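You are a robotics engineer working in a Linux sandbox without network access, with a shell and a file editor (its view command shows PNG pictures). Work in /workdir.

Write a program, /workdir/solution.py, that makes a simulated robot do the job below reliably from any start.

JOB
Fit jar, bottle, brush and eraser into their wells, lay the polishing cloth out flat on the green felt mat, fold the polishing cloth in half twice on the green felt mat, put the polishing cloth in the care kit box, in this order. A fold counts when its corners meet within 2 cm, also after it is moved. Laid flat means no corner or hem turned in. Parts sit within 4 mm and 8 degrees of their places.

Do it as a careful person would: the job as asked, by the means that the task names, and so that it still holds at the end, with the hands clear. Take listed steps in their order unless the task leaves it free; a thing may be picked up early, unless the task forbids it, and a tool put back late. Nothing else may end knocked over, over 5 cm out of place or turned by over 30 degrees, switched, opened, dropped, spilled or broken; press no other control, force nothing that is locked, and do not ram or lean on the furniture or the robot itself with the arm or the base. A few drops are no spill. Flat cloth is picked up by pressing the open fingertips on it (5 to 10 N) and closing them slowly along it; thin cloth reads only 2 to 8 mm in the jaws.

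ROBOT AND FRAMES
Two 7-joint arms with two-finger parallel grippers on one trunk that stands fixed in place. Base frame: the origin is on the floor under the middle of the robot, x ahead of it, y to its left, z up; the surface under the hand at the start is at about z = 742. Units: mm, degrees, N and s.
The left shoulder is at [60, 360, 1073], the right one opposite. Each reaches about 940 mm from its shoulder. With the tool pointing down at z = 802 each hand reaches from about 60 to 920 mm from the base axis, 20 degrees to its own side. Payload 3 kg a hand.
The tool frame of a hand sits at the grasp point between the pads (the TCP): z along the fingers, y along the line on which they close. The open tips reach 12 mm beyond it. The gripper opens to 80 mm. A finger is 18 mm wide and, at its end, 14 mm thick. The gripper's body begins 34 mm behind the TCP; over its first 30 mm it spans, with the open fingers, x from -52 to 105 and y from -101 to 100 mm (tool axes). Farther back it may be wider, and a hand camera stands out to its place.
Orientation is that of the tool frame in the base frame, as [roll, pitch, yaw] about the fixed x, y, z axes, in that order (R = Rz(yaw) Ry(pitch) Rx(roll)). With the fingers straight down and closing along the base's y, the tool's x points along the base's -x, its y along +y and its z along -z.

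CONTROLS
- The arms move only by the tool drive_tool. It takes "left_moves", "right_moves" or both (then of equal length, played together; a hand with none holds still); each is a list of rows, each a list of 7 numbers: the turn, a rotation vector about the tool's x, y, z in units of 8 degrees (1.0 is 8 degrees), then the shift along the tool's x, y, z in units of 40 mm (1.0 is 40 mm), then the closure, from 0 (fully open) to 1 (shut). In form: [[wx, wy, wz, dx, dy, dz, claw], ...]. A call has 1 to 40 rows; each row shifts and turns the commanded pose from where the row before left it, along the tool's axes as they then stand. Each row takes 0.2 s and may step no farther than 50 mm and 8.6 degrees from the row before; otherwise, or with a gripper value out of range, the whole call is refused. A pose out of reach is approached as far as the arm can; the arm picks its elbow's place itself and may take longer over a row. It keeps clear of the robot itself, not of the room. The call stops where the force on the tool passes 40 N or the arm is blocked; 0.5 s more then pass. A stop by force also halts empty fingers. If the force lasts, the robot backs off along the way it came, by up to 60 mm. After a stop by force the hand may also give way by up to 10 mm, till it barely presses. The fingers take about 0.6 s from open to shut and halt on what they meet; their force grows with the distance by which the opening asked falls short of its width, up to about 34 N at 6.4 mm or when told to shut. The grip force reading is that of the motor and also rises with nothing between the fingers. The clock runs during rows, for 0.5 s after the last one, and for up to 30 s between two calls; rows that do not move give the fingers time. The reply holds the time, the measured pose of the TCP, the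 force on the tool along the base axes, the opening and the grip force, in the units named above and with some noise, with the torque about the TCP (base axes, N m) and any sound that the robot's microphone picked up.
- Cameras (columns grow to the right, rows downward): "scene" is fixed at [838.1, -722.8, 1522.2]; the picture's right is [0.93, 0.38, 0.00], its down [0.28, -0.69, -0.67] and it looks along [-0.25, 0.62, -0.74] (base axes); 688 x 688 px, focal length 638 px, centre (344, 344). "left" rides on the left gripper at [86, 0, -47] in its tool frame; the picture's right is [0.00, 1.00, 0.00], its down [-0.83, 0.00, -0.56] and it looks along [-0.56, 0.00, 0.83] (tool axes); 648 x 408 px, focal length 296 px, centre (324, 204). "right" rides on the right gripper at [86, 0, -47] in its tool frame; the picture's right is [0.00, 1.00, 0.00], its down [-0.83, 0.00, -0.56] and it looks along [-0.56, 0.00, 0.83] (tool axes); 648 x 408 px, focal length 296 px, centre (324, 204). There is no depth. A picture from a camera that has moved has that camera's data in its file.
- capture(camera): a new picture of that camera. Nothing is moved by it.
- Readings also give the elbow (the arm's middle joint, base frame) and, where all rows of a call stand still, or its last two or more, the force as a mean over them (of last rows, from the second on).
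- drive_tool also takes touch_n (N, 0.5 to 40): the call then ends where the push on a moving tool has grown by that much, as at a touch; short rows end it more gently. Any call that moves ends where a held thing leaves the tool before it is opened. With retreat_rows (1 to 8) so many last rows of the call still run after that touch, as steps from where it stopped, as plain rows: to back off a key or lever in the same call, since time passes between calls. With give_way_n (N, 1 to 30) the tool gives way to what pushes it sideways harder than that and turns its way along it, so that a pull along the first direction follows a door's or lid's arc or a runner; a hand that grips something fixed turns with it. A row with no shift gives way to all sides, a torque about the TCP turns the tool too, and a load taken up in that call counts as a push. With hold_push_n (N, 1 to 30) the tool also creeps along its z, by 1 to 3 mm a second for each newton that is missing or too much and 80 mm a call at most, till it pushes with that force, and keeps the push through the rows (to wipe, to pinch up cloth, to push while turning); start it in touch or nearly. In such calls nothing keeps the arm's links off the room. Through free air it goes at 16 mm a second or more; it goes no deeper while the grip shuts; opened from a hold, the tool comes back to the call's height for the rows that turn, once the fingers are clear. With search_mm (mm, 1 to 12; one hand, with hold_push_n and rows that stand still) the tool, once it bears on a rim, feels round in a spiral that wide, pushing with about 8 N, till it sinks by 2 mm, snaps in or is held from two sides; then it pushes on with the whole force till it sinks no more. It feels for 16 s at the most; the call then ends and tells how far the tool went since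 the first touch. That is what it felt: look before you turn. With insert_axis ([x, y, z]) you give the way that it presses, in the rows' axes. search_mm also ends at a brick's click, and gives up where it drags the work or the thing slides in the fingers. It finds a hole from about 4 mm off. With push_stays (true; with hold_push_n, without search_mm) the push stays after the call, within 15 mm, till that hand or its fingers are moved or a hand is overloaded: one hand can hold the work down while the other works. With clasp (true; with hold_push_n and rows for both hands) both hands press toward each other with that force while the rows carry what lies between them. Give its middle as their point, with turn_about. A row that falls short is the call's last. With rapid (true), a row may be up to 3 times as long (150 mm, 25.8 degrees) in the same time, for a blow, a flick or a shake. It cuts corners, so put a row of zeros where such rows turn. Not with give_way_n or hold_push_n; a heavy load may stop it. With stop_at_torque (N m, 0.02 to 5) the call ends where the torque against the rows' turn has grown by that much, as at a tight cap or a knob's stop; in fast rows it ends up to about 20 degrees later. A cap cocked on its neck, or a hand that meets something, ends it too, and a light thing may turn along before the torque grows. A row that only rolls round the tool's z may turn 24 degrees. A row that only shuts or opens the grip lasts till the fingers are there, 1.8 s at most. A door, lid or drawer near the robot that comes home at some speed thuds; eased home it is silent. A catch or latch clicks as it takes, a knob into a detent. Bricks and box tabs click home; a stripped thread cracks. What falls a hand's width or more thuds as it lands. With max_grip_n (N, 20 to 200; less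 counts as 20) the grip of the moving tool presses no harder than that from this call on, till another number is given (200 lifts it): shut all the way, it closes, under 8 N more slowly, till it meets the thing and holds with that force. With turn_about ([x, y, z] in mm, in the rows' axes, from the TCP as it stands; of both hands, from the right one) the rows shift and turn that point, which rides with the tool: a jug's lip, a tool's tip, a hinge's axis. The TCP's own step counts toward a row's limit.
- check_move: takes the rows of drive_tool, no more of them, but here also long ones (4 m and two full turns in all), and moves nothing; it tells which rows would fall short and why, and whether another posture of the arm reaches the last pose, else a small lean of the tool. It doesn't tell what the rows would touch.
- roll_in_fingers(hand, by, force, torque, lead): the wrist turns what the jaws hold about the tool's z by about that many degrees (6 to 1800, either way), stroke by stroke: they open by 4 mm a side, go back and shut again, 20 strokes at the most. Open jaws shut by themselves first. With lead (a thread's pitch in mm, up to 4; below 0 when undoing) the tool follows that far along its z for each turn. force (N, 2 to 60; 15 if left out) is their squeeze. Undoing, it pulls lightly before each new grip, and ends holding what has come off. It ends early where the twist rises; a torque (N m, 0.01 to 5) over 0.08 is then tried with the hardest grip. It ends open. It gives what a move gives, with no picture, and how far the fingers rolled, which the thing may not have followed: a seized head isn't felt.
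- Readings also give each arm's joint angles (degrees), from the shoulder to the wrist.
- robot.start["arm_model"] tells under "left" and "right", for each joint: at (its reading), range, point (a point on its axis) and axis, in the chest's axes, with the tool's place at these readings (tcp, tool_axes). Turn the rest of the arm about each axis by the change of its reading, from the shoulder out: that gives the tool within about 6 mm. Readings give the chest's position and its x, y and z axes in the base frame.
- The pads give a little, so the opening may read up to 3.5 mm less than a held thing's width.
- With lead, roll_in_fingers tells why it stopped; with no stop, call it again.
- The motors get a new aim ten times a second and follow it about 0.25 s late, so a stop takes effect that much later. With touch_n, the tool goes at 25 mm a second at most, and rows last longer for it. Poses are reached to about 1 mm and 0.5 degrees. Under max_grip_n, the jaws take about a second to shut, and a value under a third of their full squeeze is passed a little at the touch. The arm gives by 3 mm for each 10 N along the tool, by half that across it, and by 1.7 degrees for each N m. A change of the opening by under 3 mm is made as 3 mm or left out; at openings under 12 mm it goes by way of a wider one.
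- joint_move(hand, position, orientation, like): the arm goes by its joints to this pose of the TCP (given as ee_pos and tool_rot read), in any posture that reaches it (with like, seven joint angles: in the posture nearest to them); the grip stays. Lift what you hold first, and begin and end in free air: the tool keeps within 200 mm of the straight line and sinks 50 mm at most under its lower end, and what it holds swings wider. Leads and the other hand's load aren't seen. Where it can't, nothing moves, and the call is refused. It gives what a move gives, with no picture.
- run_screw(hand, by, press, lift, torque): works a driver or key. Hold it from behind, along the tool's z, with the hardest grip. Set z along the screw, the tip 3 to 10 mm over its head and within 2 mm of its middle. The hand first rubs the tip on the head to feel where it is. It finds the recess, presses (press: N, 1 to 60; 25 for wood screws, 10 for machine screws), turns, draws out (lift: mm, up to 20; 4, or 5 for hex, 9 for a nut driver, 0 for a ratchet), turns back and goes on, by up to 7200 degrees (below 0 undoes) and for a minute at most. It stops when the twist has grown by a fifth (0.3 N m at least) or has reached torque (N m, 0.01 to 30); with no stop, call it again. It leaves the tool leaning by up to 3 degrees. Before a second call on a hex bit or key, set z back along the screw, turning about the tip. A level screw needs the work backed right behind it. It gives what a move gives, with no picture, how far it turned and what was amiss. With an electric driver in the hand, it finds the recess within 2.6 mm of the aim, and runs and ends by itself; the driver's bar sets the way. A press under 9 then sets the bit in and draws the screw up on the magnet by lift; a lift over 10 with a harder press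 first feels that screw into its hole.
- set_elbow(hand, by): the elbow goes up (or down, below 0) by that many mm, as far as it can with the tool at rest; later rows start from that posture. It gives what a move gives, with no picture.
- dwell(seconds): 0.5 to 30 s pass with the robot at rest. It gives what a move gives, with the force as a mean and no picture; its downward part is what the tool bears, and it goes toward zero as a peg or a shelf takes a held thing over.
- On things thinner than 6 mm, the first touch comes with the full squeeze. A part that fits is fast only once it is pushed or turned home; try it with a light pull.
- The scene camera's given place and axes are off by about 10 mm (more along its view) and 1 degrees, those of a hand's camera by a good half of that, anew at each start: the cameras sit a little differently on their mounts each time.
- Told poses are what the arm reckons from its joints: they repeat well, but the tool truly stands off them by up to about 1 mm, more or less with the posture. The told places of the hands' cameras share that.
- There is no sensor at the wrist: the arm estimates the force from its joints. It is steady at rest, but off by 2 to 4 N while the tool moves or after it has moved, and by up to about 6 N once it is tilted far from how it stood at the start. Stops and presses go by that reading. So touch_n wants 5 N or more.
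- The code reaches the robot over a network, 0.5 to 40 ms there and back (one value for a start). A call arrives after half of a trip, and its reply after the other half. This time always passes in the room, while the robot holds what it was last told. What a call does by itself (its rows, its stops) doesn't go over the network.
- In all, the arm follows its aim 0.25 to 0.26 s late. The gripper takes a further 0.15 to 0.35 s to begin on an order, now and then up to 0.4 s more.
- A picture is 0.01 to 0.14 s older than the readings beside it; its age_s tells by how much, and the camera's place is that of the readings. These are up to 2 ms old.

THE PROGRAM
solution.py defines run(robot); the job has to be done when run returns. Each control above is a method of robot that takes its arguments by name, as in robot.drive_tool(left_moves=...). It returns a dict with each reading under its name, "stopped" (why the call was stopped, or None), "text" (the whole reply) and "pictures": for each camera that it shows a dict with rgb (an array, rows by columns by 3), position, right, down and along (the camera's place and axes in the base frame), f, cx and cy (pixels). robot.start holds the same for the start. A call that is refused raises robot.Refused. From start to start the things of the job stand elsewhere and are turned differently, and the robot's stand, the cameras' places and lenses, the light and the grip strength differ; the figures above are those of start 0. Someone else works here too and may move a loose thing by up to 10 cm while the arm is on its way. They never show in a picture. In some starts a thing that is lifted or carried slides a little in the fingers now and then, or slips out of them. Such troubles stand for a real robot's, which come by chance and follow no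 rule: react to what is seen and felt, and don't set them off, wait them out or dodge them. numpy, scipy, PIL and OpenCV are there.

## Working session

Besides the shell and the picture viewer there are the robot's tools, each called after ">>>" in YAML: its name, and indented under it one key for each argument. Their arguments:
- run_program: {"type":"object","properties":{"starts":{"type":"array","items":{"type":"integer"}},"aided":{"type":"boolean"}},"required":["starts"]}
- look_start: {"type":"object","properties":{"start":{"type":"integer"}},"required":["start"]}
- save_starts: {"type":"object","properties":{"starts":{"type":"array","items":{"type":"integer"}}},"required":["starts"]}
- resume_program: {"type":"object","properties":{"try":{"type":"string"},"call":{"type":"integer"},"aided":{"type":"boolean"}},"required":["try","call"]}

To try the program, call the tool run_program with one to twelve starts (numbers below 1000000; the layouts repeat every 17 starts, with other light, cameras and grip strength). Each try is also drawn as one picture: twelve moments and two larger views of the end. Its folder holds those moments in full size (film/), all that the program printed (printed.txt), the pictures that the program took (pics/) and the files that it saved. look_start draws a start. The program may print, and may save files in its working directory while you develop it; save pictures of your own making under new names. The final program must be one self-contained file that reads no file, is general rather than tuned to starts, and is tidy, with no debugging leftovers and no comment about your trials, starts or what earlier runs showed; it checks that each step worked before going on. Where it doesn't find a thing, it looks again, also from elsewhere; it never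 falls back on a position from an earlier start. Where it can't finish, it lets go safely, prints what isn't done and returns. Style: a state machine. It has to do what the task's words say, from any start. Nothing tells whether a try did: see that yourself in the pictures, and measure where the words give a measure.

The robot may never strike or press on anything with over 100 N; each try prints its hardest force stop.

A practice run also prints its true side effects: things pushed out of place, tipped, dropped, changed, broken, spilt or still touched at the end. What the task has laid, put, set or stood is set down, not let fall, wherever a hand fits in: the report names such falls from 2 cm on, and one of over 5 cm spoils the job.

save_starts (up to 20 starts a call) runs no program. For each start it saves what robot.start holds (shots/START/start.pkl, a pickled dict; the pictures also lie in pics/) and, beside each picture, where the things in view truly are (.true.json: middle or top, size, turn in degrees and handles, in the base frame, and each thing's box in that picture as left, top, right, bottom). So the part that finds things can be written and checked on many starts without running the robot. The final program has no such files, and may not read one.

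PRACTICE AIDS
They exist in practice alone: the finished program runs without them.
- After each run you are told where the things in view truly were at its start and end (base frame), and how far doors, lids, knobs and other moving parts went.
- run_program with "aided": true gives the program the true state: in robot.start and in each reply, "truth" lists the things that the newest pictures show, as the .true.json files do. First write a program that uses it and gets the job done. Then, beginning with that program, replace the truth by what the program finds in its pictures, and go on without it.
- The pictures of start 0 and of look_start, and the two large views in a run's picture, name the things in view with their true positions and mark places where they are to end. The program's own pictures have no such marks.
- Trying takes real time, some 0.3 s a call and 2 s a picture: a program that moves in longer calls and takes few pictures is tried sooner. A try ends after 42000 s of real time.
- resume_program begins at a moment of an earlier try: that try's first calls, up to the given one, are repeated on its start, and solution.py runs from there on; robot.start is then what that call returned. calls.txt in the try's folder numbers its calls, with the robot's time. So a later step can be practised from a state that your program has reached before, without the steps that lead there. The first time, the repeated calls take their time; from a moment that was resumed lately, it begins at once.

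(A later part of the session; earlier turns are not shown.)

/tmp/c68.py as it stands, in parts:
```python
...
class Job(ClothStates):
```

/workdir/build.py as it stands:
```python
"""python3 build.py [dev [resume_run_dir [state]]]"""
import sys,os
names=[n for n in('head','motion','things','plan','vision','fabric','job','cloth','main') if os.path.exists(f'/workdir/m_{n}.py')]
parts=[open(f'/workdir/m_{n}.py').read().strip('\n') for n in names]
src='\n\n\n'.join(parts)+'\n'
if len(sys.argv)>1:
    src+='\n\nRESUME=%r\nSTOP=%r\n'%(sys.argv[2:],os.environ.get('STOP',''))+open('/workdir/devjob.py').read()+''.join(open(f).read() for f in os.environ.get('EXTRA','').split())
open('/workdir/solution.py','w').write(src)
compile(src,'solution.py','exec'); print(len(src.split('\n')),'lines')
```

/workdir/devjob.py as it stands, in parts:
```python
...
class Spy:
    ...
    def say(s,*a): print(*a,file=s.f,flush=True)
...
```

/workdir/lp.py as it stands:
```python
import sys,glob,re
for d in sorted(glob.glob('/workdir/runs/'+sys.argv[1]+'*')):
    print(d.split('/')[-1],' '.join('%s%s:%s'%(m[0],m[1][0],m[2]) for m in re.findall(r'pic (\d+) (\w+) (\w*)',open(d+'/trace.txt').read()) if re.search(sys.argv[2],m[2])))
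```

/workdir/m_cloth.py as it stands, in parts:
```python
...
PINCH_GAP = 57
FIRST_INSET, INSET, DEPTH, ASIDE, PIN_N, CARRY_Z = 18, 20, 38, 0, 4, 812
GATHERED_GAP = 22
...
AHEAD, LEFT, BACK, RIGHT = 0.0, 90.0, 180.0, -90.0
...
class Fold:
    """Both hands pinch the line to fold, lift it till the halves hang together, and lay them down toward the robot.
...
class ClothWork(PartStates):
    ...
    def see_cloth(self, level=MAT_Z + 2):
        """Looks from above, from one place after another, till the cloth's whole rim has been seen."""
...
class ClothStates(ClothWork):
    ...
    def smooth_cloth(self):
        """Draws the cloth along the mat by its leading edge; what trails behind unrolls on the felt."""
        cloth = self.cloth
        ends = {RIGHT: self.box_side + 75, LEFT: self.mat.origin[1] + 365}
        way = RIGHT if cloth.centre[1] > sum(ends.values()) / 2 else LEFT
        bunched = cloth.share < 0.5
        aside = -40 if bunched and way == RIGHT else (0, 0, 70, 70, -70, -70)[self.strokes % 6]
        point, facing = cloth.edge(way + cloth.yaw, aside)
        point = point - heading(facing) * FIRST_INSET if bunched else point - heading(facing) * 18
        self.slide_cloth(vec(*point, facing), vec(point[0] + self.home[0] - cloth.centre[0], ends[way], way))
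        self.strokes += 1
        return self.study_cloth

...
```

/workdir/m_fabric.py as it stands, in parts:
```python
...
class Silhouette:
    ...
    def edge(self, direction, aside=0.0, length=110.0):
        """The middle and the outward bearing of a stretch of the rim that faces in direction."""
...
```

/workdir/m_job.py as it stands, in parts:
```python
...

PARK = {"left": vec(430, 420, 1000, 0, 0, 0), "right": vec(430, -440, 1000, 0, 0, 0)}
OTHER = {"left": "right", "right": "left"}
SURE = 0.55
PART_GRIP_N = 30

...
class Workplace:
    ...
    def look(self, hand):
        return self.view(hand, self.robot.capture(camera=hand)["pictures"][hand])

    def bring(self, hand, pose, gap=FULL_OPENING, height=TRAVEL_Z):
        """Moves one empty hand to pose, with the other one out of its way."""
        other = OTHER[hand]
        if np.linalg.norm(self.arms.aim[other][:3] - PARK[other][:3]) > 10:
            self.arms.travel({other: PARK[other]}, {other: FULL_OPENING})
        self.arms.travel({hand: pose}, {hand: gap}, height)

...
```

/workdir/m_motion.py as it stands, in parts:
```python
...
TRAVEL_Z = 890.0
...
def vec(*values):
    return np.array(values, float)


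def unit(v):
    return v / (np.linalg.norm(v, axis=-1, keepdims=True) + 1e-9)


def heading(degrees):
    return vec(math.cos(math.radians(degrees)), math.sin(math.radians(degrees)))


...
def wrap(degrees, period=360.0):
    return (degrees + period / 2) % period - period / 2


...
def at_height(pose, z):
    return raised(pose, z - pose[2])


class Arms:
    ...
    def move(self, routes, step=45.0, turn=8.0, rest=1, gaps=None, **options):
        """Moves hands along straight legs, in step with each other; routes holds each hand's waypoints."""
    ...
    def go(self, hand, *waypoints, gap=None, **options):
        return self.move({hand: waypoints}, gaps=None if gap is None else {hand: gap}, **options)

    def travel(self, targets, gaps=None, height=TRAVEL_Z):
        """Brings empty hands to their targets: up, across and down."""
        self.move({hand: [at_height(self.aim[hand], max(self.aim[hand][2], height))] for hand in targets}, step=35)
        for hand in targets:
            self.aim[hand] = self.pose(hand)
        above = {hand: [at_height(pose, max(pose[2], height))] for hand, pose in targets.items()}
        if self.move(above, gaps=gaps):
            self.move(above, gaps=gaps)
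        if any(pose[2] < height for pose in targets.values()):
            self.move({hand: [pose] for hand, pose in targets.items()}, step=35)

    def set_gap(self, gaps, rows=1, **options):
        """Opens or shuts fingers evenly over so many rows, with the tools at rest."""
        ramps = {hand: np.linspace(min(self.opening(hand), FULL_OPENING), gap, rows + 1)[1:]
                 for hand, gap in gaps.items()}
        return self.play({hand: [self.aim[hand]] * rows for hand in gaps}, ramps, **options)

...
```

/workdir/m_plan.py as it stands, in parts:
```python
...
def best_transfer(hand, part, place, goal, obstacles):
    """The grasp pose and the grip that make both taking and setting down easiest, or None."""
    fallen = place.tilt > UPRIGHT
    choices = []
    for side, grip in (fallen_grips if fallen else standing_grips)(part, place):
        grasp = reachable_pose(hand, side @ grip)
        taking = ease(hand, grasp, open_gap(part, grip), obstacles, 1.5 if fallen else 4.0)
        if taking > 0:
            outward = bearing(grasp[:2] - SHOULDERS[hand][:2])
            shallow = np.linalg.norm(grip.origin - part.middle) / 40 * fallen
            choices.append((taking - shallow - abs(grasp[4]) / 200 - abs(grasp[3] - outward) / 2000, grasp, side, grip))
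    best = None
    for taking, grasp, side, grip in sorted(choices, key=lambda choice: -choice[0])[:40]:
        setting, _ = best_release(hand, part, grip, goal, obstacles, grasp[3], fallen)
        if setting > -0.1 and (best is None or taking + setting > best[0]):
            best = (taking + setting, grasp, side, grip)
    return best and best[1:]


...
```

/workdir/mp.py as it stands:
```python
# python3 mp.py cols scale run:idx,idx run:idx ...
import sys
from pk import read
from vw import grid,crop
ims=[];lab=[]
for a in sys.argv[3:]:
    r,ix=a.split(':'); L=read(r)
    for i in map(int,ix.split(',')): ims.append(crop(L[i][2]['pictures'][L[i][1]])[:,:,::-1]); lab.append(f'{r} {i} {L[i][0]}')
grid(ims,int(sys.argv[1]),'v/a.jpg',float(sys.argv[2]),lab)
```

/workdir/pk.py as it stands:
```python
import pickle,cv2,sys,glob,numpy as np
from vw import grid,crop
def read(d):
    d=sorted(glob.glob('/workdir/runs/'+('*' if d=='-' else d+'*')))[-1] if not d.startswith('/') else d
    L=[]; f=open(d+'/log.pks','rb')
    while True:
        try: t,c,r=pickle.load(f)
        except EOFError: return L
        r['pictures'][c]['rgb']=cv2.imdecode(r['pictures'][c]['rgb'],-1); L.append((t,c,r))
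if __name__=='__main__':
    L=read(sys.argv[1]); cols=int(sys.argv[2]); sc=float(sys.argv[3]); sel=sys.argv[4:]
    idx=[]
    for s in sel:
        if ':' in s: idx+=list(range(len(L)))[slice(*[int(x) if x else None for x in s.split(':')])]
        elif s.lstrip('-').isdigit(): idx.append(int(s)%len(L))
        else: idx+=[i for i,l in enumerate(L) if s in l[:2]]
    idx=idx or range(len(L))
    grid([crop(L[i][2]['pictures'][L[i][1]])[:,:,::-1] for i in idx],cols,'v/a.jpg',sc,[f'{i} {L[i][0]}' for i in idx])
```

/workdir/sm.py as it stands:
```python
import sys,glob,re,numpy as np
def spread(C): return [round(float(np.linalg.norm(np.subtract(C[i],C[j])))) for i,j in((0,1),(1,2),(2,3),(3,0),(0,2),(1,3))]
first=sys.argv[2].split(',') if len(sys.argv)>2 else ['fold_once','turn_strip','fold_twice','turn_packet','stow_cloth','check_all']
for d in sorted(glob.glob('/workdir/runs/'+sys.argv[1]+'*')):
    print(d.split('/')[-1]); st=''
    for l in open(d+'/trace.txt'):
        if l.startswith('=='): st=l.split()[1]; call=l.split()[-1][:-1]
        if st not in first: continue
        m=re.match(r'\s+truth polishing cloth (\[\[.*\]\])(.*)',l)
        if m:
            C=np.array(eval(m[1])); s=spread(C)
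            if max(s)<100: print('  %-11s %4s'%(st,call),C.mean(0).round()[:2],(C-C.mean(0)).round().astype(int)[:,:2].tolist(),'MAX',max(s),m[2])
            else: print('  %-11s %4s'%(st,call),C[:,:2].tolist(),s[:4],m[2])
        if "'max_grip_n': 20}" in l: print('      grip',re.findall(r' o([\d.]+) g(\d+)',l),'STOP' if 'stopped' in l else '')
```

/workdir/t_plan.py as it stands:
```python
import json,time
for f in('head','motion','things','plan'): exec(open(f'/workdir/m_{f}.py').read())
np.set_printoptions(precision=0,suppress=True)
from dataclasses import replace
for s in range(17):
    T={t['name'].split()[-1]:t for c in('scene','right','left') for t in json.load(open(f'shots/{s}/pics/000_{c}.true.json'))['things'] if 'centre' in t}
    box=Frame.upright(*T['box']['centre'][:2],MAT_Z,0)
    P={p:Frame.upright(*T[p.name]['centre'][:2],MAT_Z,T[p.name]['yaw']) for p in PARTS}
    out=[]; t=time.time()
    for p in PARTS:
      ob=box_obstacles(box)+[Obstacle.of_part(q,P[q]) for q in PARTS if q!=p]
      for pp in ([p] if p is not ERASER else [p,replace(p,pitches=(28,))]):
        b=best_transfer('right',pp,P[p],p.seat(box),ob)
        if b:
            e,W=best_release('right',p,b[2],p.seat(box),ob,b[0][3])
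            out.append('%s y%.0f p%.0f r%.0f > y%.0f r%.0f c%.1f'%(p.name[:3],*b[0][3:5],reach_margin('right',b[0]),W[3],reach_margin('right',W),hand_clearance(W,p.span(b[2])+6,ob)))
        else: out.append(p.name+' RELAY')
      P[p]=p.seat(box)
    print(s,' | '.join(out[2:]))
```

```bash
cd /workdir && python3 sm.py 070_start6[1-4] fold_twice,turn_packet,stow_cloth,check_all | cut -c1-150 | head -60;  python3 sm.py 070_start72 fold_twice,turn_packet,stow_cloth,check_all | cut -c1-150 | head -20; python3 lp.py 070_start6[1-4] "fold|stow|check"
```

```text
070_start61
  fold_twice   192 [[519, 67], [822, 64], [819, 66], [515, 74]] [303, 4, 304, 8]  0.51 762.0
      grip [('3.6', '20'), ('3.1', '22')] 
  fold_twice   192 [[538, 73], [803, 62], [799, 64], [534, 77]] [265, 4, 265, 6]  0.45 768.0
  fold_twice   192 [789.  62.] [[-2, -2], [8, -2], [13, 3], [-19, 1]] MAX 35  0.1 913.0
  fold_twice   192 [789.  62.] [[-2, -2], [6, -2], [14, 2], [-19, 1]] MAX 36  0.1 913.0
  fold_twice   192 [665.  60.] [[2, -3], [5, -2], [-1, 3], [-7, 3]] MAX 14  0.27 775.0
  stow_cloth   228 [546. -16.] [[2, 2], [2, 6], [-3, -1], [-2, -7]] MAX 15  0.28 773.0
      grip [('6.6', '27')] 
  stow_cloth   228 [542. -17.] [[1, 3], [1, 6], [0, -2], [-3, -6]] MAX 14  0.24 783.0
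  stow_cloth   228 [ 552. -126.] [[0, 4], [2, 6], [2, -6], [-4, -4]] MAX 13  0.23 824.0
  stow_cloth   228 [ 549. -239.] [[-2, 2], [2, 3], [4, -8], [-4, 3]] MAX 15  0.23 804.0
  check_all    248 [ 548. -238.] [[-2, 2], [2, 4], [2, -8], [-4, 2]] MAX 13  0.27 774.0
070_start62
  fold_twice   226 [[521, 99], [824, 91], [818, 94], [514, 104]] [303, 7, 304, 9]  0.51 762.0
      grip [('3.2', '26'), ('3.5', '26')] 
  fold_twice   226 [[541, 108], [797, 87], [798, 90], [536, 112]] [257, 4, 263, 6]  0.43 769.0
  fold_twice   226 [783.  89.] [[-4, 1], [0, -5], [17, 1], [-14, 3]] MAX 33  0.11 914.0
  fold_twice   226 [781.  89.] [[-4, 1], [-2, -5], [19, 1], [-14, 3]] MAX 35  0.11 914.0
  fold_twice   226 [664.  88.] [[3, -1], [7, -7], [1, 3], [-10, 5]] MAX 21  0.26 781.0
  stow_cloth   261 [553.  36.] [[1, 2], [7, 7], [-4, 1], [-5, -11]] MAX 22  0.28 772.0
      grip [('4.1', '26')] 
  stow_cloth   261 [552.  38.] [[6, 12], [16, 12], [-22, -24], [0, -1]] MAX 52  0.23 789.0
  stow_cloth   261 [537. -91.] [[6, 14], [13, 13], [-19, -31], [1, 5]] MAX 55  0.21 829.0
  stow_cloth   261 [ 532. -201.] [[4, 12], [13, 11], [-16, -31], [-1, 8]] MAX 51  0.23 807.0
  check_all    280 [ 532. -201.] [[4, 12], [14, 12], [-16, -31], [-1, 8]] MAX 53  0.28 782.0
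070_start63
  fold_twice   183 [[519, 69], [822, 66], [819, 68], [514, 76]] [303, 4, 305, 9]  0.51 762.0
      grip [('3.5', '20'), ('2.7', '21')] 
  fold_twice   183 [[539, 76], [802, 64], [798, 66], [536, 83]] [263, 5, 263, 8]  0.44 771.0
  fold_twice   183 [775.  64.] [[-13, -2], [11, 0], [20, 3], [-19, -1]] MAX 41  0.11 911.0
  fold_twice   183 [777.  64.] [[-15, -2], [15, -1], [21, 3], [-21, -1]] MAX 44  0.11 911.0
  fold_twice   183 [664.  62.] [[0, -6], [5, 2], [-1, 8], [-3, -4]] MAX 14  0.25 793.0
  stow_cloth   220 [550. -66.] [[4, -1], [-2, 5], [-4, 0], [2, -4]] MAX 10  0.26 785.0
      grip [('4.7', '21')] 
  stow_cloth   220 [546. -65.] [[3, -1], [-1, 5], [-3, 0], [1, -5]] MAX 11  0.26 784.0
  stow_cloth   220 [ 541. -184.] [[3, 0], [-1, 4], [-3, 0], [0, -4]] MAX 9  0.23 819.0
  stow_cloth   220 [ 538. -298.] [[2, 0], [0, 2], [-3, -4], [1, 0]] MAX 8  0.26 796.0
  check_all    239 [ 538. -298.] [[2, 0], [0, 2], [-3, -4], [1, 0]] MAX 8  0.27 780.0
070_start64
  fold_twice   180 [[569, 69], [872, 67], [870, 70], [563, 74]] [303, 4, 307, 8]  0.51 762.0
      grip [('3.2', '27'), ('2.9', '26')] 
  fold_twice   180 [[588, 77], [856, 60], [853, 63], [587, 83]] [269, 4, 267, 6]  0.43 769.0
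  fold_twice   180 [831.  62.] [[-1, 1], [2, -9], [21, 4], [-22, 5]] MAX 45  0.12 913.0
  fold_twice   180 [833.  62.] [[-1, 0], [2, -9], [21, 4], [-22, 5]] MAX 45  0.12 913.0
  fold_twice   180 [716.  59.] [[2, 0], [6, -8], [4, 4], [-12, 5]] MAX 23  0.26 781.0
  stow_cloth   220 [595. -18.] [[0, 0], [8, 8], [-4, 4], [-4, -12]] MAX 23  0.28 780.0
      grip [('8.6', '18')] 
  stow_cloth   220 [592. -16.] [[0, 0], [8, 8], [-4, 4], [-4, -12]] MAX 25  0.24 789.0
  stow_cloth   220 [ 592. -135.] [[0, 4], [9, 5], [-6, 0], [-4, -8]] MAX 19  0.23 830.0
  stow_cloth   220 [ 590. -251.] [[-1, 3], [9, 3], [-7, -3], [-2, -3]] MAX 17  0.24 810.0
  check_all    239 [ 590. -250.] [[-1, 2], [9, 2], [-7, -2], [-2, -2]] MAX 17  0.26 792.0
070_start72
  fold_twice   207 [[522, 74], [824, 67], [821, 70], [515, 76]] [302, 4, 306, 7]  0.51 762.0
      grip [('3.2', '19'), ('3.2', '18')] 
  fold_twice   207 [[539, 80], [809, 59], [803, 63], [537, 83]] [271, 7, 267, 4]  0.43 770.0
  fold_twice   207 [782.  63.] [[-13, 1], [16, -10], [19, 9], [-21, 0]] MAX 44  0.13 914.0
  fold_twice   207 [786.  62.] [[-16, 2], [20, -12], [22, 9], [-26, 1]] MAX 52  0.13 914.0
  fold_twice   207 [668.  60.] [[2, -2], [12, -8], [-2, 10], [-12, 0]] MAX 25  0.27 780.0
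  stow_cloth   247 [552. -63.] [[0, 2], [8, 12], [-9, -3], [0, -12]] MAX 26  0.27 780.0
      grip [('6.1', '21')] 
  stow_cloth   247 [548. -61.] [[0, 2], [8, 13], [-10, -5], [2, -9]] MAX 26  0.26 783.0
  stow_cloth   247 [ 558. -176.] [[-2, 5], [12, 6], [-8, -6], [-2, -5]] MAX 23  0.24 818.0
  stow_cloth   247 [ 552. -293.] [[-3, 4], [13, 4], [-6, -5], [-5, -2]] MAX 21  0.25 796.0
  check_all    267 [ 552. -292.] [[-3, 3], [13, 4], [-5, -5], [-5, -3]] MAX 20  0.26 788.0
070_start61 38l:fold_once 39r:fold_once 40l:fold_once 41r:fold_once 42l:fold_once 43r:fold_once 44r:fold_once 46r:fold_twice 47l:fold_twice 48r:fold_twice 49l:fold_twice 50r:fold_twice 51l:fold_twice 52r:fold_twice 53r:fold_twice 55r:stow_cloth 56r:stow_cloth 57r:stow_cloth 58r:stow_cloth 59r:stow_cloth 60r:check_all
070_start62 53l:fold_once 54r:fold_once 55l:fold_once 56r:fold_once 57l:fold_once 58r:fold_once 59r:fold_once 61r:fold_twice 62l:fold_twice 63r:fold_twice 64l:fold_twice 65r:fold_twice 66l:fold_twice 67r:fold_twice 68r:fold_twice 70r:stow_cloth 71r:stow_cloth 72r:stow_cloth 73r:stow_cloth 74r:stow_cloth 75r:check_all
070_start63 39l:fold_once 40r:fold_once 41l:fold_once 42r:fold_once 43l:fold_once 44r:fold_once 45r:fold_once 47r:fold_twice 48l:fold_twice 49r:fold_twice 50l:fold_twice 51r:fold_twice 52l:fold_twice 53r:fold_twice 54r:fold_twice 56r:stow_cloth 57r:stow_cloth 58r:stow_cloth 59r:stow_cloth 60r:stow_cloth 61r:check_all
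070_start64 38l:fold_once 39r:fold_once 40l:fold_once 41r:fold_once 42l:fold_once 43r:fold_once 44r:fold_once 46r:fold_twice 47l:fold_twice 48r:fold_twice 49l:fold_twice 50r:fold_twice 51l:fold_twice 52r:fold_twice 53r:fold_twice 55r:stow_cloth 56r:stow_cloth 57r:stow_cloth 58r:stow_cloth 59r:stow_cloth 60r:check_all
```

```bash
cd /workdir && python3 mp.py 3 0.85 070_start61:49,50,51,52,53,54 070_start62:64,65,66,67,68,69
```

```text
(no output)
```

View /workdir/v/a.jpg

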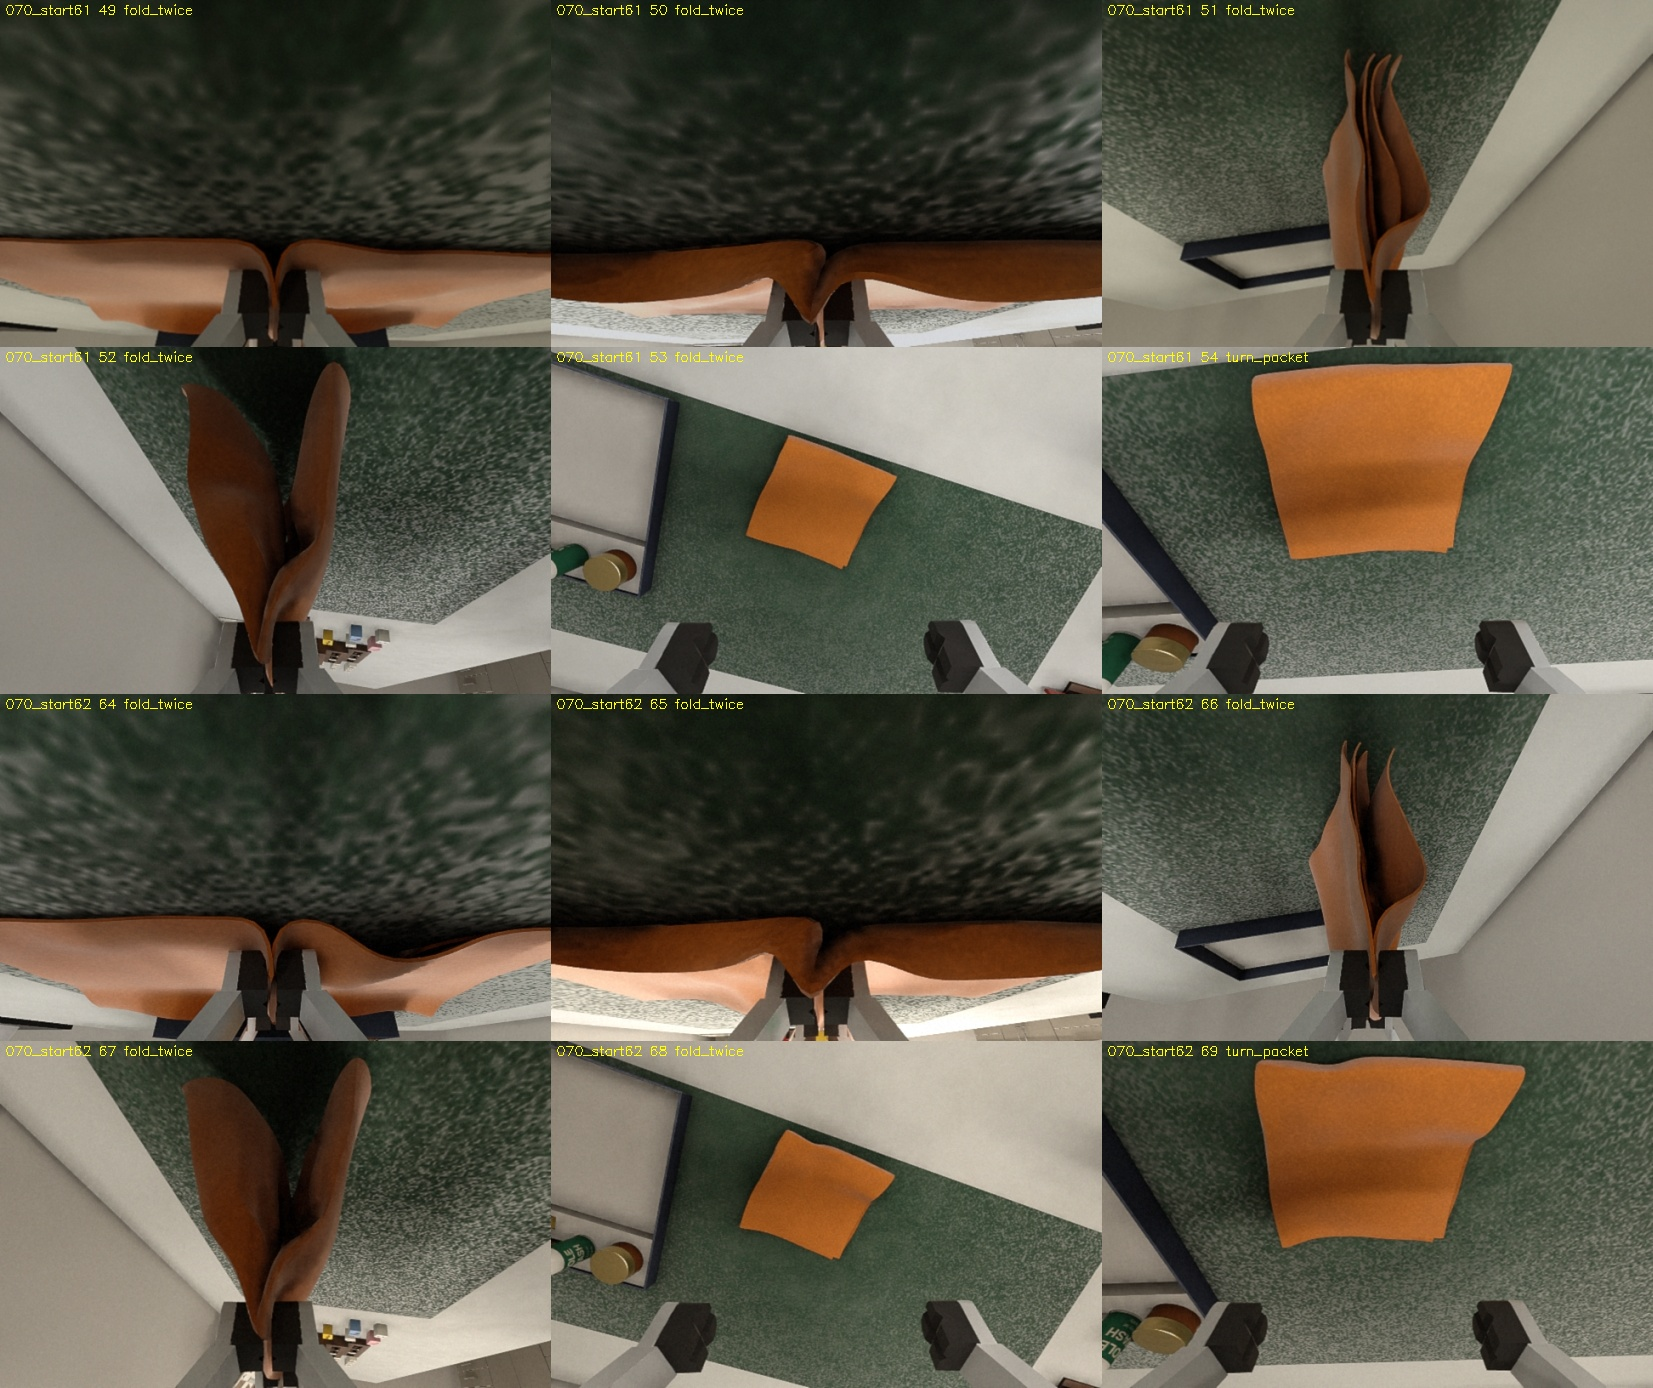

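```bash
cd /workdir && cat ed.py; python3 - <<'E'
import re
def sub(f,a,b):
    s=open(f).read(); assert s.count(a)==1,(f,a,s.count(a)); open(f,'w').write(s.replace(a,b))
sub('m_motion.py','''        if self.move(above, gaps=gaps):
            self.move(above, gaps=gaps)
''','''        if self.move(above, gaps=gaps) and self.move(above, gaps=gaps):
            for hand, (pose,) in above.items():
                if np.linalg.norm(self.pose(hand) - pose) > 25:
                    self.unwind(hand)
            self.move(above, gaps=gaps)
''')
sub('m_motion.py','''    def set_gap(self''','''    def unwind(self, hand):
        """Takes an arm that has run into its joints' ends back to the posture it began in."""
        self.go(hand, at_height(self.aim[hand], PARK[hand][2]))
        self.reading = self.robot.joint_move(hand=hand, position=PARK[hand][:3].tolist(), orientation=[180, 0, 180],
                                             like=self.robot.start[hand + "_joint angles"])
        self.aim[hand] = PARK[hand].copy()

    def set_gap(self''')
sub('m_motion.py','''def unit(v)''','''PARK = {"left": vec(430, 420, 1000, 0, 0, 0), "right": vec(430, -440, 1000, 0, 0, 0)}


def unit(v)''')
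sub('m_job.py','''PARK = {"left": vec(430, 420, 1000, 0, 0, 0), "right": vec(430, -440, 1000, 0, 0, 0)}
''','')
sub('m_plan.py','''            choices.append((taking - shallow - abs(grasp[4]) / 200 - abs(grasp[3] - outward) / 2000, grasp, side, grip))''',
'''            awkward = abs(grasp[4]) / 200 + max(0.0, -grasp[4]) / 60 + abs(grasp[3] - outward) / 2000
            choices.append((taking - shallow - awkward, grasp, side, grip))''')
sub('m_cloth.py','FIRST_INSET, INSET, DEPTH, ASIDE, PIN_N, CARRY_Z = 18, 20, 38, 0, 4, 812','INSET, DEPTH, ASIDE, PIN_N, CARRY_Z = 15, 34, 0, 4, 812')
sub('m_cloth.py','point = point - heading(facing) * FIRST_INSET if bunched else point - heading(facing) * 18','point = point - heading(facing) * 18')
E
python3 t_plan.py | cut -d'|' -f2
STOP=smooth_cloth python3 build.py dev 070_start65
```

```text
def sub(f,a,b,cnt=1):
    s=open(f).read(); assert a in s,(f,a); open(f,'w').write(s.replace(a,b,cnt))
def between(f,a,b,new):
    s=open(f).read(); i=s.index(a); j=s.index(b,i) if b else len(s); open(f,'w').write(s[:i]+new+s[j:])
 era y17 p28 r158 > y-0 r184 c1.8 
 era y23 p28 r191 > y-0 r184 c1.8 
 era y44 p-30 r59 > y180 r16 c2.1 
 era y44 p28 r145 > y-0 r184 c1.8 
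 era y-45 p28 r62 > y-0 r181 c1.8 
 era y97 p28 r45 > y-0 r184 c1.8 
 era y47 p-30 r141 > y180 r16 c2.1 
 era y54 p28 r73 > y-0 r181 c1.8 
 era y-14 p28 r52 > y-0 r136 c1.8 
 era y57 p28 r99 > y-0 r174 c1.8 
 era y105 p28 r192 > y-0 r185 c1.8 
 era y106 p28 r129 > y-0 r184 c1.8 
 era y95 p28 r232 > y-0 r181 c1.8 
 era y38 p28 r134 > y-0 r136 c1.8 
 era y14 p28 r105 > y-0 r174 c1.8 
 era y93 p28 r54 > y-0 r184 c1.8 
 era y45 p28 r143 > y-0 r181 c1.8 
1718 lines
```

>>> resume_program:
  try: "070_start65"
  call: 103
  aided: true

```text
start 65: the program crashed; ended at 134 s after 0 calls; force stops 0; side effects: none; picture: runs/071_start65/film.png
truly, at the start (base frame, mm): shoe cream jar middle [715.0, -62.0, 763.0], turned 164.0 degrees; sole wash bottle middle [607.0, -32.0, 788.0], turned -163.0 degrees; polish brush middle [508.0, -128.0, 760.0], turned 117.0 degrees; suede eraser middle [784.0, -142.0, 758.0], turned -76.0 degrees; polishing cloth middle [694.0, 143.0, 753.0], its own corners [[587.0, 227.0, 744.0], [517.0, 114.0, 743.0], [805.0, 93.0, 743.0], [864.0, 192.0, 750.0]], 39% lying open; green felt mat top [710.0, -115.0, 742.0], turned 90.0 degrees; care kit box top [616.0, -420.0, 746.0], turned -90.0 degrees; care kit box middle [655.0, -420.0, 755.0], turned -90.0 degrees; harbour style block middle [642.0, 445.0, 754.0], turned -87.0 degrees; number one cube middle [580.0, 440.0, 754.0], turned -96.0 degrees; sale header middle [780.0, 460.0, 781.0], turned -90.0 degrees; header rack middle [780.0, 460.0, 750.0], turned -90.0 degrees; meadow style block middle [704.0, 530.0, 754.0], turned -88.0 degrees
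truly, at the end (base frame, mm): shoe cream jar middle [756.0, -354.0, 771.0], turned 164.0 degrees; sole wash bottle middle [758.0, -411.0, 796.0], turned -163.0 degrees; polish brush middle [773.0, -478.0, 768.0], turned 90.0 degrees; suede eraser middle [736.0, -478.0, 766.0], turned -90.0 degrees; polishing cloth middle [694.0, 143.0, 753.0], its own corners [[587.0, 227.0, 744.0], [517.0, 114.0, 743.0], [805.0, 93.0, 743.0], [864.0, 192.0, 750.0]], 39% lying open; green felt mat top [710.0, -115.0, 742.0], turned 90.0 degrees; care kit box top [616.0, -420.0, 746.0], turned -90.0 degrees; care kit box middle [655.0, -420.0, 755.0], turned -90.0 degrees; number one cube middle [580.0, 440.0, 754.0], turned -96.0 degrees; dune style block middle [580.0, 530.0, 754.0], turned -90.0 degrees; harbour style block middle [642.0, 445.0, 754.0], turned -87.0 degrees; number zero cube middle [642.0, 530.0, 754.0], turned -82.0 degrees; meadow style block middle [704.0, 530.0, 754.0], turned -88.0 degrees; sale header middle [780.0, 460.0, 781.0], turned -90.0 degrees; header rack middle [780.0, 460.0, 750.0], turned -90.0 degrees
Traceback (most recent call last):
  File "solution.py", line 1700, in run
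    job.__dict__.update(state); name=RESUME[1] if len(RESUME)>1 else name
                        ^^^^^
UnboundLocalError: cannot access local variable 'state' where it is not associated with a value
```

>>> resume_program:
  try: "070_start65"
  call: 102
  aided: true

```text
start 65: the program ran to its end; ended at 149 s after 11 calls; force stops 0; side effects: none; picture: runs/072_start65/film.png
truly, at the start (base frame, mm): shoe cream jar middle [715.0, -62.0, 763.0], turned 164.0 degrees; sole wash bottle middle [607.0, -32.0, 788.0], turned -163.0 degrees; polish brush middle [508.0, -128.0, 760.0], turned 117.0 degrees; suede eraser middle [784.0, -142.0, 758.0], turned -76.0 degrees; polishing cloth middle [694.0, 143.0, 753.0], its own corners [[587.0, 227.0, 744.0], [517.0, 114.0, 743.0], [805.0, 93.0, 743.0], [864.0, 192.0, 750.0]], 39% lying open; green felt mat top [710.0, -115.0, 742.0], turned 90.0 degrees; care kit box top [616.0, -420.0, 746.0], turned -90.0 degrees; care kit box middle [655.0, -420.0, 755.0], turned -90.0 degrees; harbour style block middle [642.0, 445.0, 754.0], turned -87.0 degrees; number one cube middle [580.0, 440.0, 754.0], turned -96.0 degrees; sale header middle [780.0, 460.0, 781.0], turned -90.0 degrees; header rack middle [780.0, 460.0, 750.0], turned -90.0 degrees; meadow style block middle [704.0, 530.0, 754.0], turned -88.0 degrees
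truly, at the end (base frame, mm): shoe cream jar middle [756.0, -354.0, 771.0], turned 164.0 degrees; sole wash bottle middle [758.0, -411.0, 796.0], turned -163.0 degrees; polish brush middle [773.0, -478.0, 768.0], turned 90.0 degrees; suede eraser middle [736.0, -478.0, 766.0], turned -90.0 degrees; polishing cloth middle [694.0, 143.0, 753.0], its own corners [[587.0, 227.0, 744.0], [517.0, 114.0, 743.0], [805.0, 93.0, 743.0], [864.0, 192.0, 750.0]], 39% lying open; green felt mat top [710.0, -115.0, 742.0], turned 90.0 degrees; care kit box top [616.0, -420.0, 746.0], turned -90.0 degrees; number one cube middle [580.0, 440.0, 754.0], turned -96.0 degrees; dune style block middle [580.0, 530.0, 754.0], turned -90.0 degrees; harbour style block middle [642.0, 445.0, 754.0], turned -87.0 degrees; number zero cube middle [642.0, 530.0, 754.0], turned -82.0 degrees; care kit box middle [655.0, -420.0, 755.0], turned -90.0 degrees; meadow style block middle [704.0, 530.0, 754.0], turned -88.0 degrees; sale header middle [780.0, 460.0, 781.0], turned -90.0 degrees; header rack middle [780.0, 460.0, 750.0], turned -90.0 degrees
smooth_cloth
```

```bash
cd /workdir && cut -c1-260 runs/072*/trace.txt | grep -v truth
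```

```text
== study_cloth  (after call 0)
#1 t=135.0 real 1 n=1   | r [736.2, -477.9, 890.2] [179.9, -30.0, 0.3] F[0.7, -0.5, -0.2] o53.4 g0
#2 t=136.1 real 2 n=24   | r [699.2, -473.5, 903.0] [-179.7, -26.7, -21.6] F[2.7, -2.2, -0.8] o80.1 g0 right hand out of reach, approached as far as the arm can: row 3 (row 3: joint 5, 6 at its end (1 is at the shoulder); short by 3.0 mm and 2.0 degrees)
#3 t=136.8 real 2 n=22   | r [696.4, -472.2, 903.7] [-179.8, -26.6, -22.8] F[2.5, -1.5, -0.2] o80.1 g0 right hand out of reach, approached as far as the arm can: row 1 (row 1: joint 5, 6 at its end (1 is at the shoulder); short by 11.0 mm and 6.0 degrees)
#4 t=137.5 real 2 n=4   | r [695.5, -473.2, 913.2] [-179.9, -27.3, -22.7] F[2.3, -2.7, 0.9] o80.1 g0 right hand out of reach, approached as far as the arm can: row 1 (row 1: joint 5, 6 at its end (1 is at the shoulder); short by 22.0 mm and 1.0 degrees)
#5 t=141.2 real 7 n=0 {'hand': 'right', 'position': [430.0, -440.0, 1000.0], 'orientation': [180, 0, 180], 'like': [-6.3, 46.9, -13.1, 74.7, -149.6, -32.8, -35.1]}  | r [429.6, -440.1, 999.5] [-179.9, 0.2, -180.0] F[1.0, -0.6, -1.0] o80.1 g0
#6 t=141.9 real 1 n=1   | r [430.0, -440.5, 999.8] [-179.8, 0.2, -180.0] F[0.9, -0.6, -1.1] o80.1 g0
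#7 t=142.7 real 1 n=1   | l [429.6, 419.8, 998.9] [-179.7, -0.1, 179.9] F[0.5, -0.7, 0.0] o80.1 g0
#8 t=145.3 real 4 n=10   | l [695.9, 151.1, 1029.9] [-179.9, -20.0, 170.7] F[-0.5, -0.6, -0.1] o80.1 g0
#9 pic 0 left study_cloth
   > cloth share 0.401 yaw 2.6 [693. 146.] [[586, 225], [526, 79], [845, 95], [871, 194]] [158, 319, 102, 287, 290, 364] TRUE ([133, 289, 115, 279, 256, 356], (0.39, 774.0))
   cpu 0.2
== smooth_cloth  (after call 9)
#10 t=146.2 real 2 n=1   | l [695.7, 151.5, 1029.9] [-179.8, -19.9, 170.8] F[-0.6, -0.6, 0.0] o80.1 g0 | r [429.9, -439.9, 999.8] [-179.8, 0.2, -180.0] F[-0.1, -0.8, -2.1] o80.1 g0
#11 t=148.9 real 5 n=10   | l [430.9, 421.0, 1001.3] [179.9, 0.1, 179.8] F[1.6, -0.9, -0.1] o80.1 g0 | r [429.6, -439.9, 1000.0] [179.7, 0.1, -180.0] F[0.3, -0.1, -1.4] o80.1 g0
```

```bash
cd /workdir && cat > x3.py <<'E'

N=int(os.getcwd().split('start')[-1])%12
INSET=(15,17)[(N//3)%2]
LIFT=((0,800,0),(0,860,0),(-45,898,4),(-95,906,10))
LAY=(((-85,885,12),(-25,875,20),(35,850,30),(85,820,36),(135,792,38)),
     ((-85,885,12),(-25,872,18),(35,840,20),(85,805,20),(140,770,20)),
     ((-85,885,12),(-25,877,24),(35,855,38),(85,832,47),(135,811,50)))[N%3]
SECOND_FOLD=Fold(20,57,25,2.6,LIFT,LAY)
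print('VARIANT',INSET,'lay',N%3,'iron first' if N<6 else 'tap first')
def iron(self):
    cloth=self.cloth; point,facing=cloth.edge(BACK+cloth.yaw); yaw=wrap(facing-180)
    at=lambda way,z: vec(*(point+heading(facing)*way),z,yaw,0,0)
    self.bring('right',at(-65,TRAVEL_Z))
    self.arms.go('right',at(-65,800),rest=0)
    self.arms.go('right',at(-65,772),at(-30,765),at(5,763),at(5,800),step=12,rest=0)
    SPY.tag='ironed'; SPY.say('== ironed (after call 0)'); self.see_cloth()
def tap(self):
    cloth=self.cloth; point,facing=cloth.edge(AHEAD+cloth.yaw,15,100); yaw=facing
    at=lambda way,z: vec(*(point+heading(facing)*(way+9)),z,yaw,0,0)
    self.bring('right',at(14,TRAVEL_Z))
    self.arms.go('right',at(14,775),rest=0)
    self.arms.go('right',at(14,755),step=8)
    self.arms.go('right',at(-9,755),step=5)
    self.look('right')
    self.arms.go('right',at(5,755),at(5,800),step=12,rest=0)
    SPY.tag='tapped'; SPY.say('== tapped (after call 0)'); self.see_cloth()
_tp=Job.turn_packet
def turn_packet(self):
    for f in ((iron,tap) if N<6 else (tap,iron)): f(self)
    SPY.tag='turn_packet'; SPY.say('== turn_packet (after call 0)')
    return _tp(self)
Job.turn_packet=turn_packet
_ft=Job.fold_twice
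def fold_twice(self):
    nxt=_ft(self)
    return None if nxt.__name__=='fold_twice' else nxt
Job.fold_twice=fold_twice
E
cat > sq.py <<'E'
# compact: last resting corner offsets per state
import sys,glob,re,numpy as np
def spread(C): return max(round(float(np.linalg.norm(np.subtract(C[i],C[j])))) for i in range(4) for j in range(4))
for d in sorted(glob.glob('/workdir/runs/'+sys.argv[1]+'*')):
    v=[l for l in open(d+'/printed.txt').read().split('\n') if 'VARIANT' in l or 'Stopped' in l]
    print(d.split('/')[-1],*[x[x.find('Stopped'):] if 'Stopped' in x else x for x in v]); st=''; cur=None; grip=''
    for l in open(d+'/trace.txt'):
        if l.startswith('=='): st=l.split()[1]
        m=re.match(r'\s+truth polishing cloth (\[\[.*\]\])(.*)',l)
        if m: cur=np.array(eval(m[1])),m[2]
        if "'max_grip_n': 20}" in l: grip=re.findall(r' o([\d.]+) g',l)
        if '> cloth share' in l and cur and spread(cur[0])<120:
            C=cur[0]; print('   %-11s MAX %2d'%(st,spread(C)),' '.join('%d,%d'%tuple(p) for p in (C-C.mean(0)).round()[:,:2]),'z',cur[1].split()[-1][:3],*grip); grip=''
E
EXTRA=x3.py python3 build.py dev
```

```text
1755 lines
```

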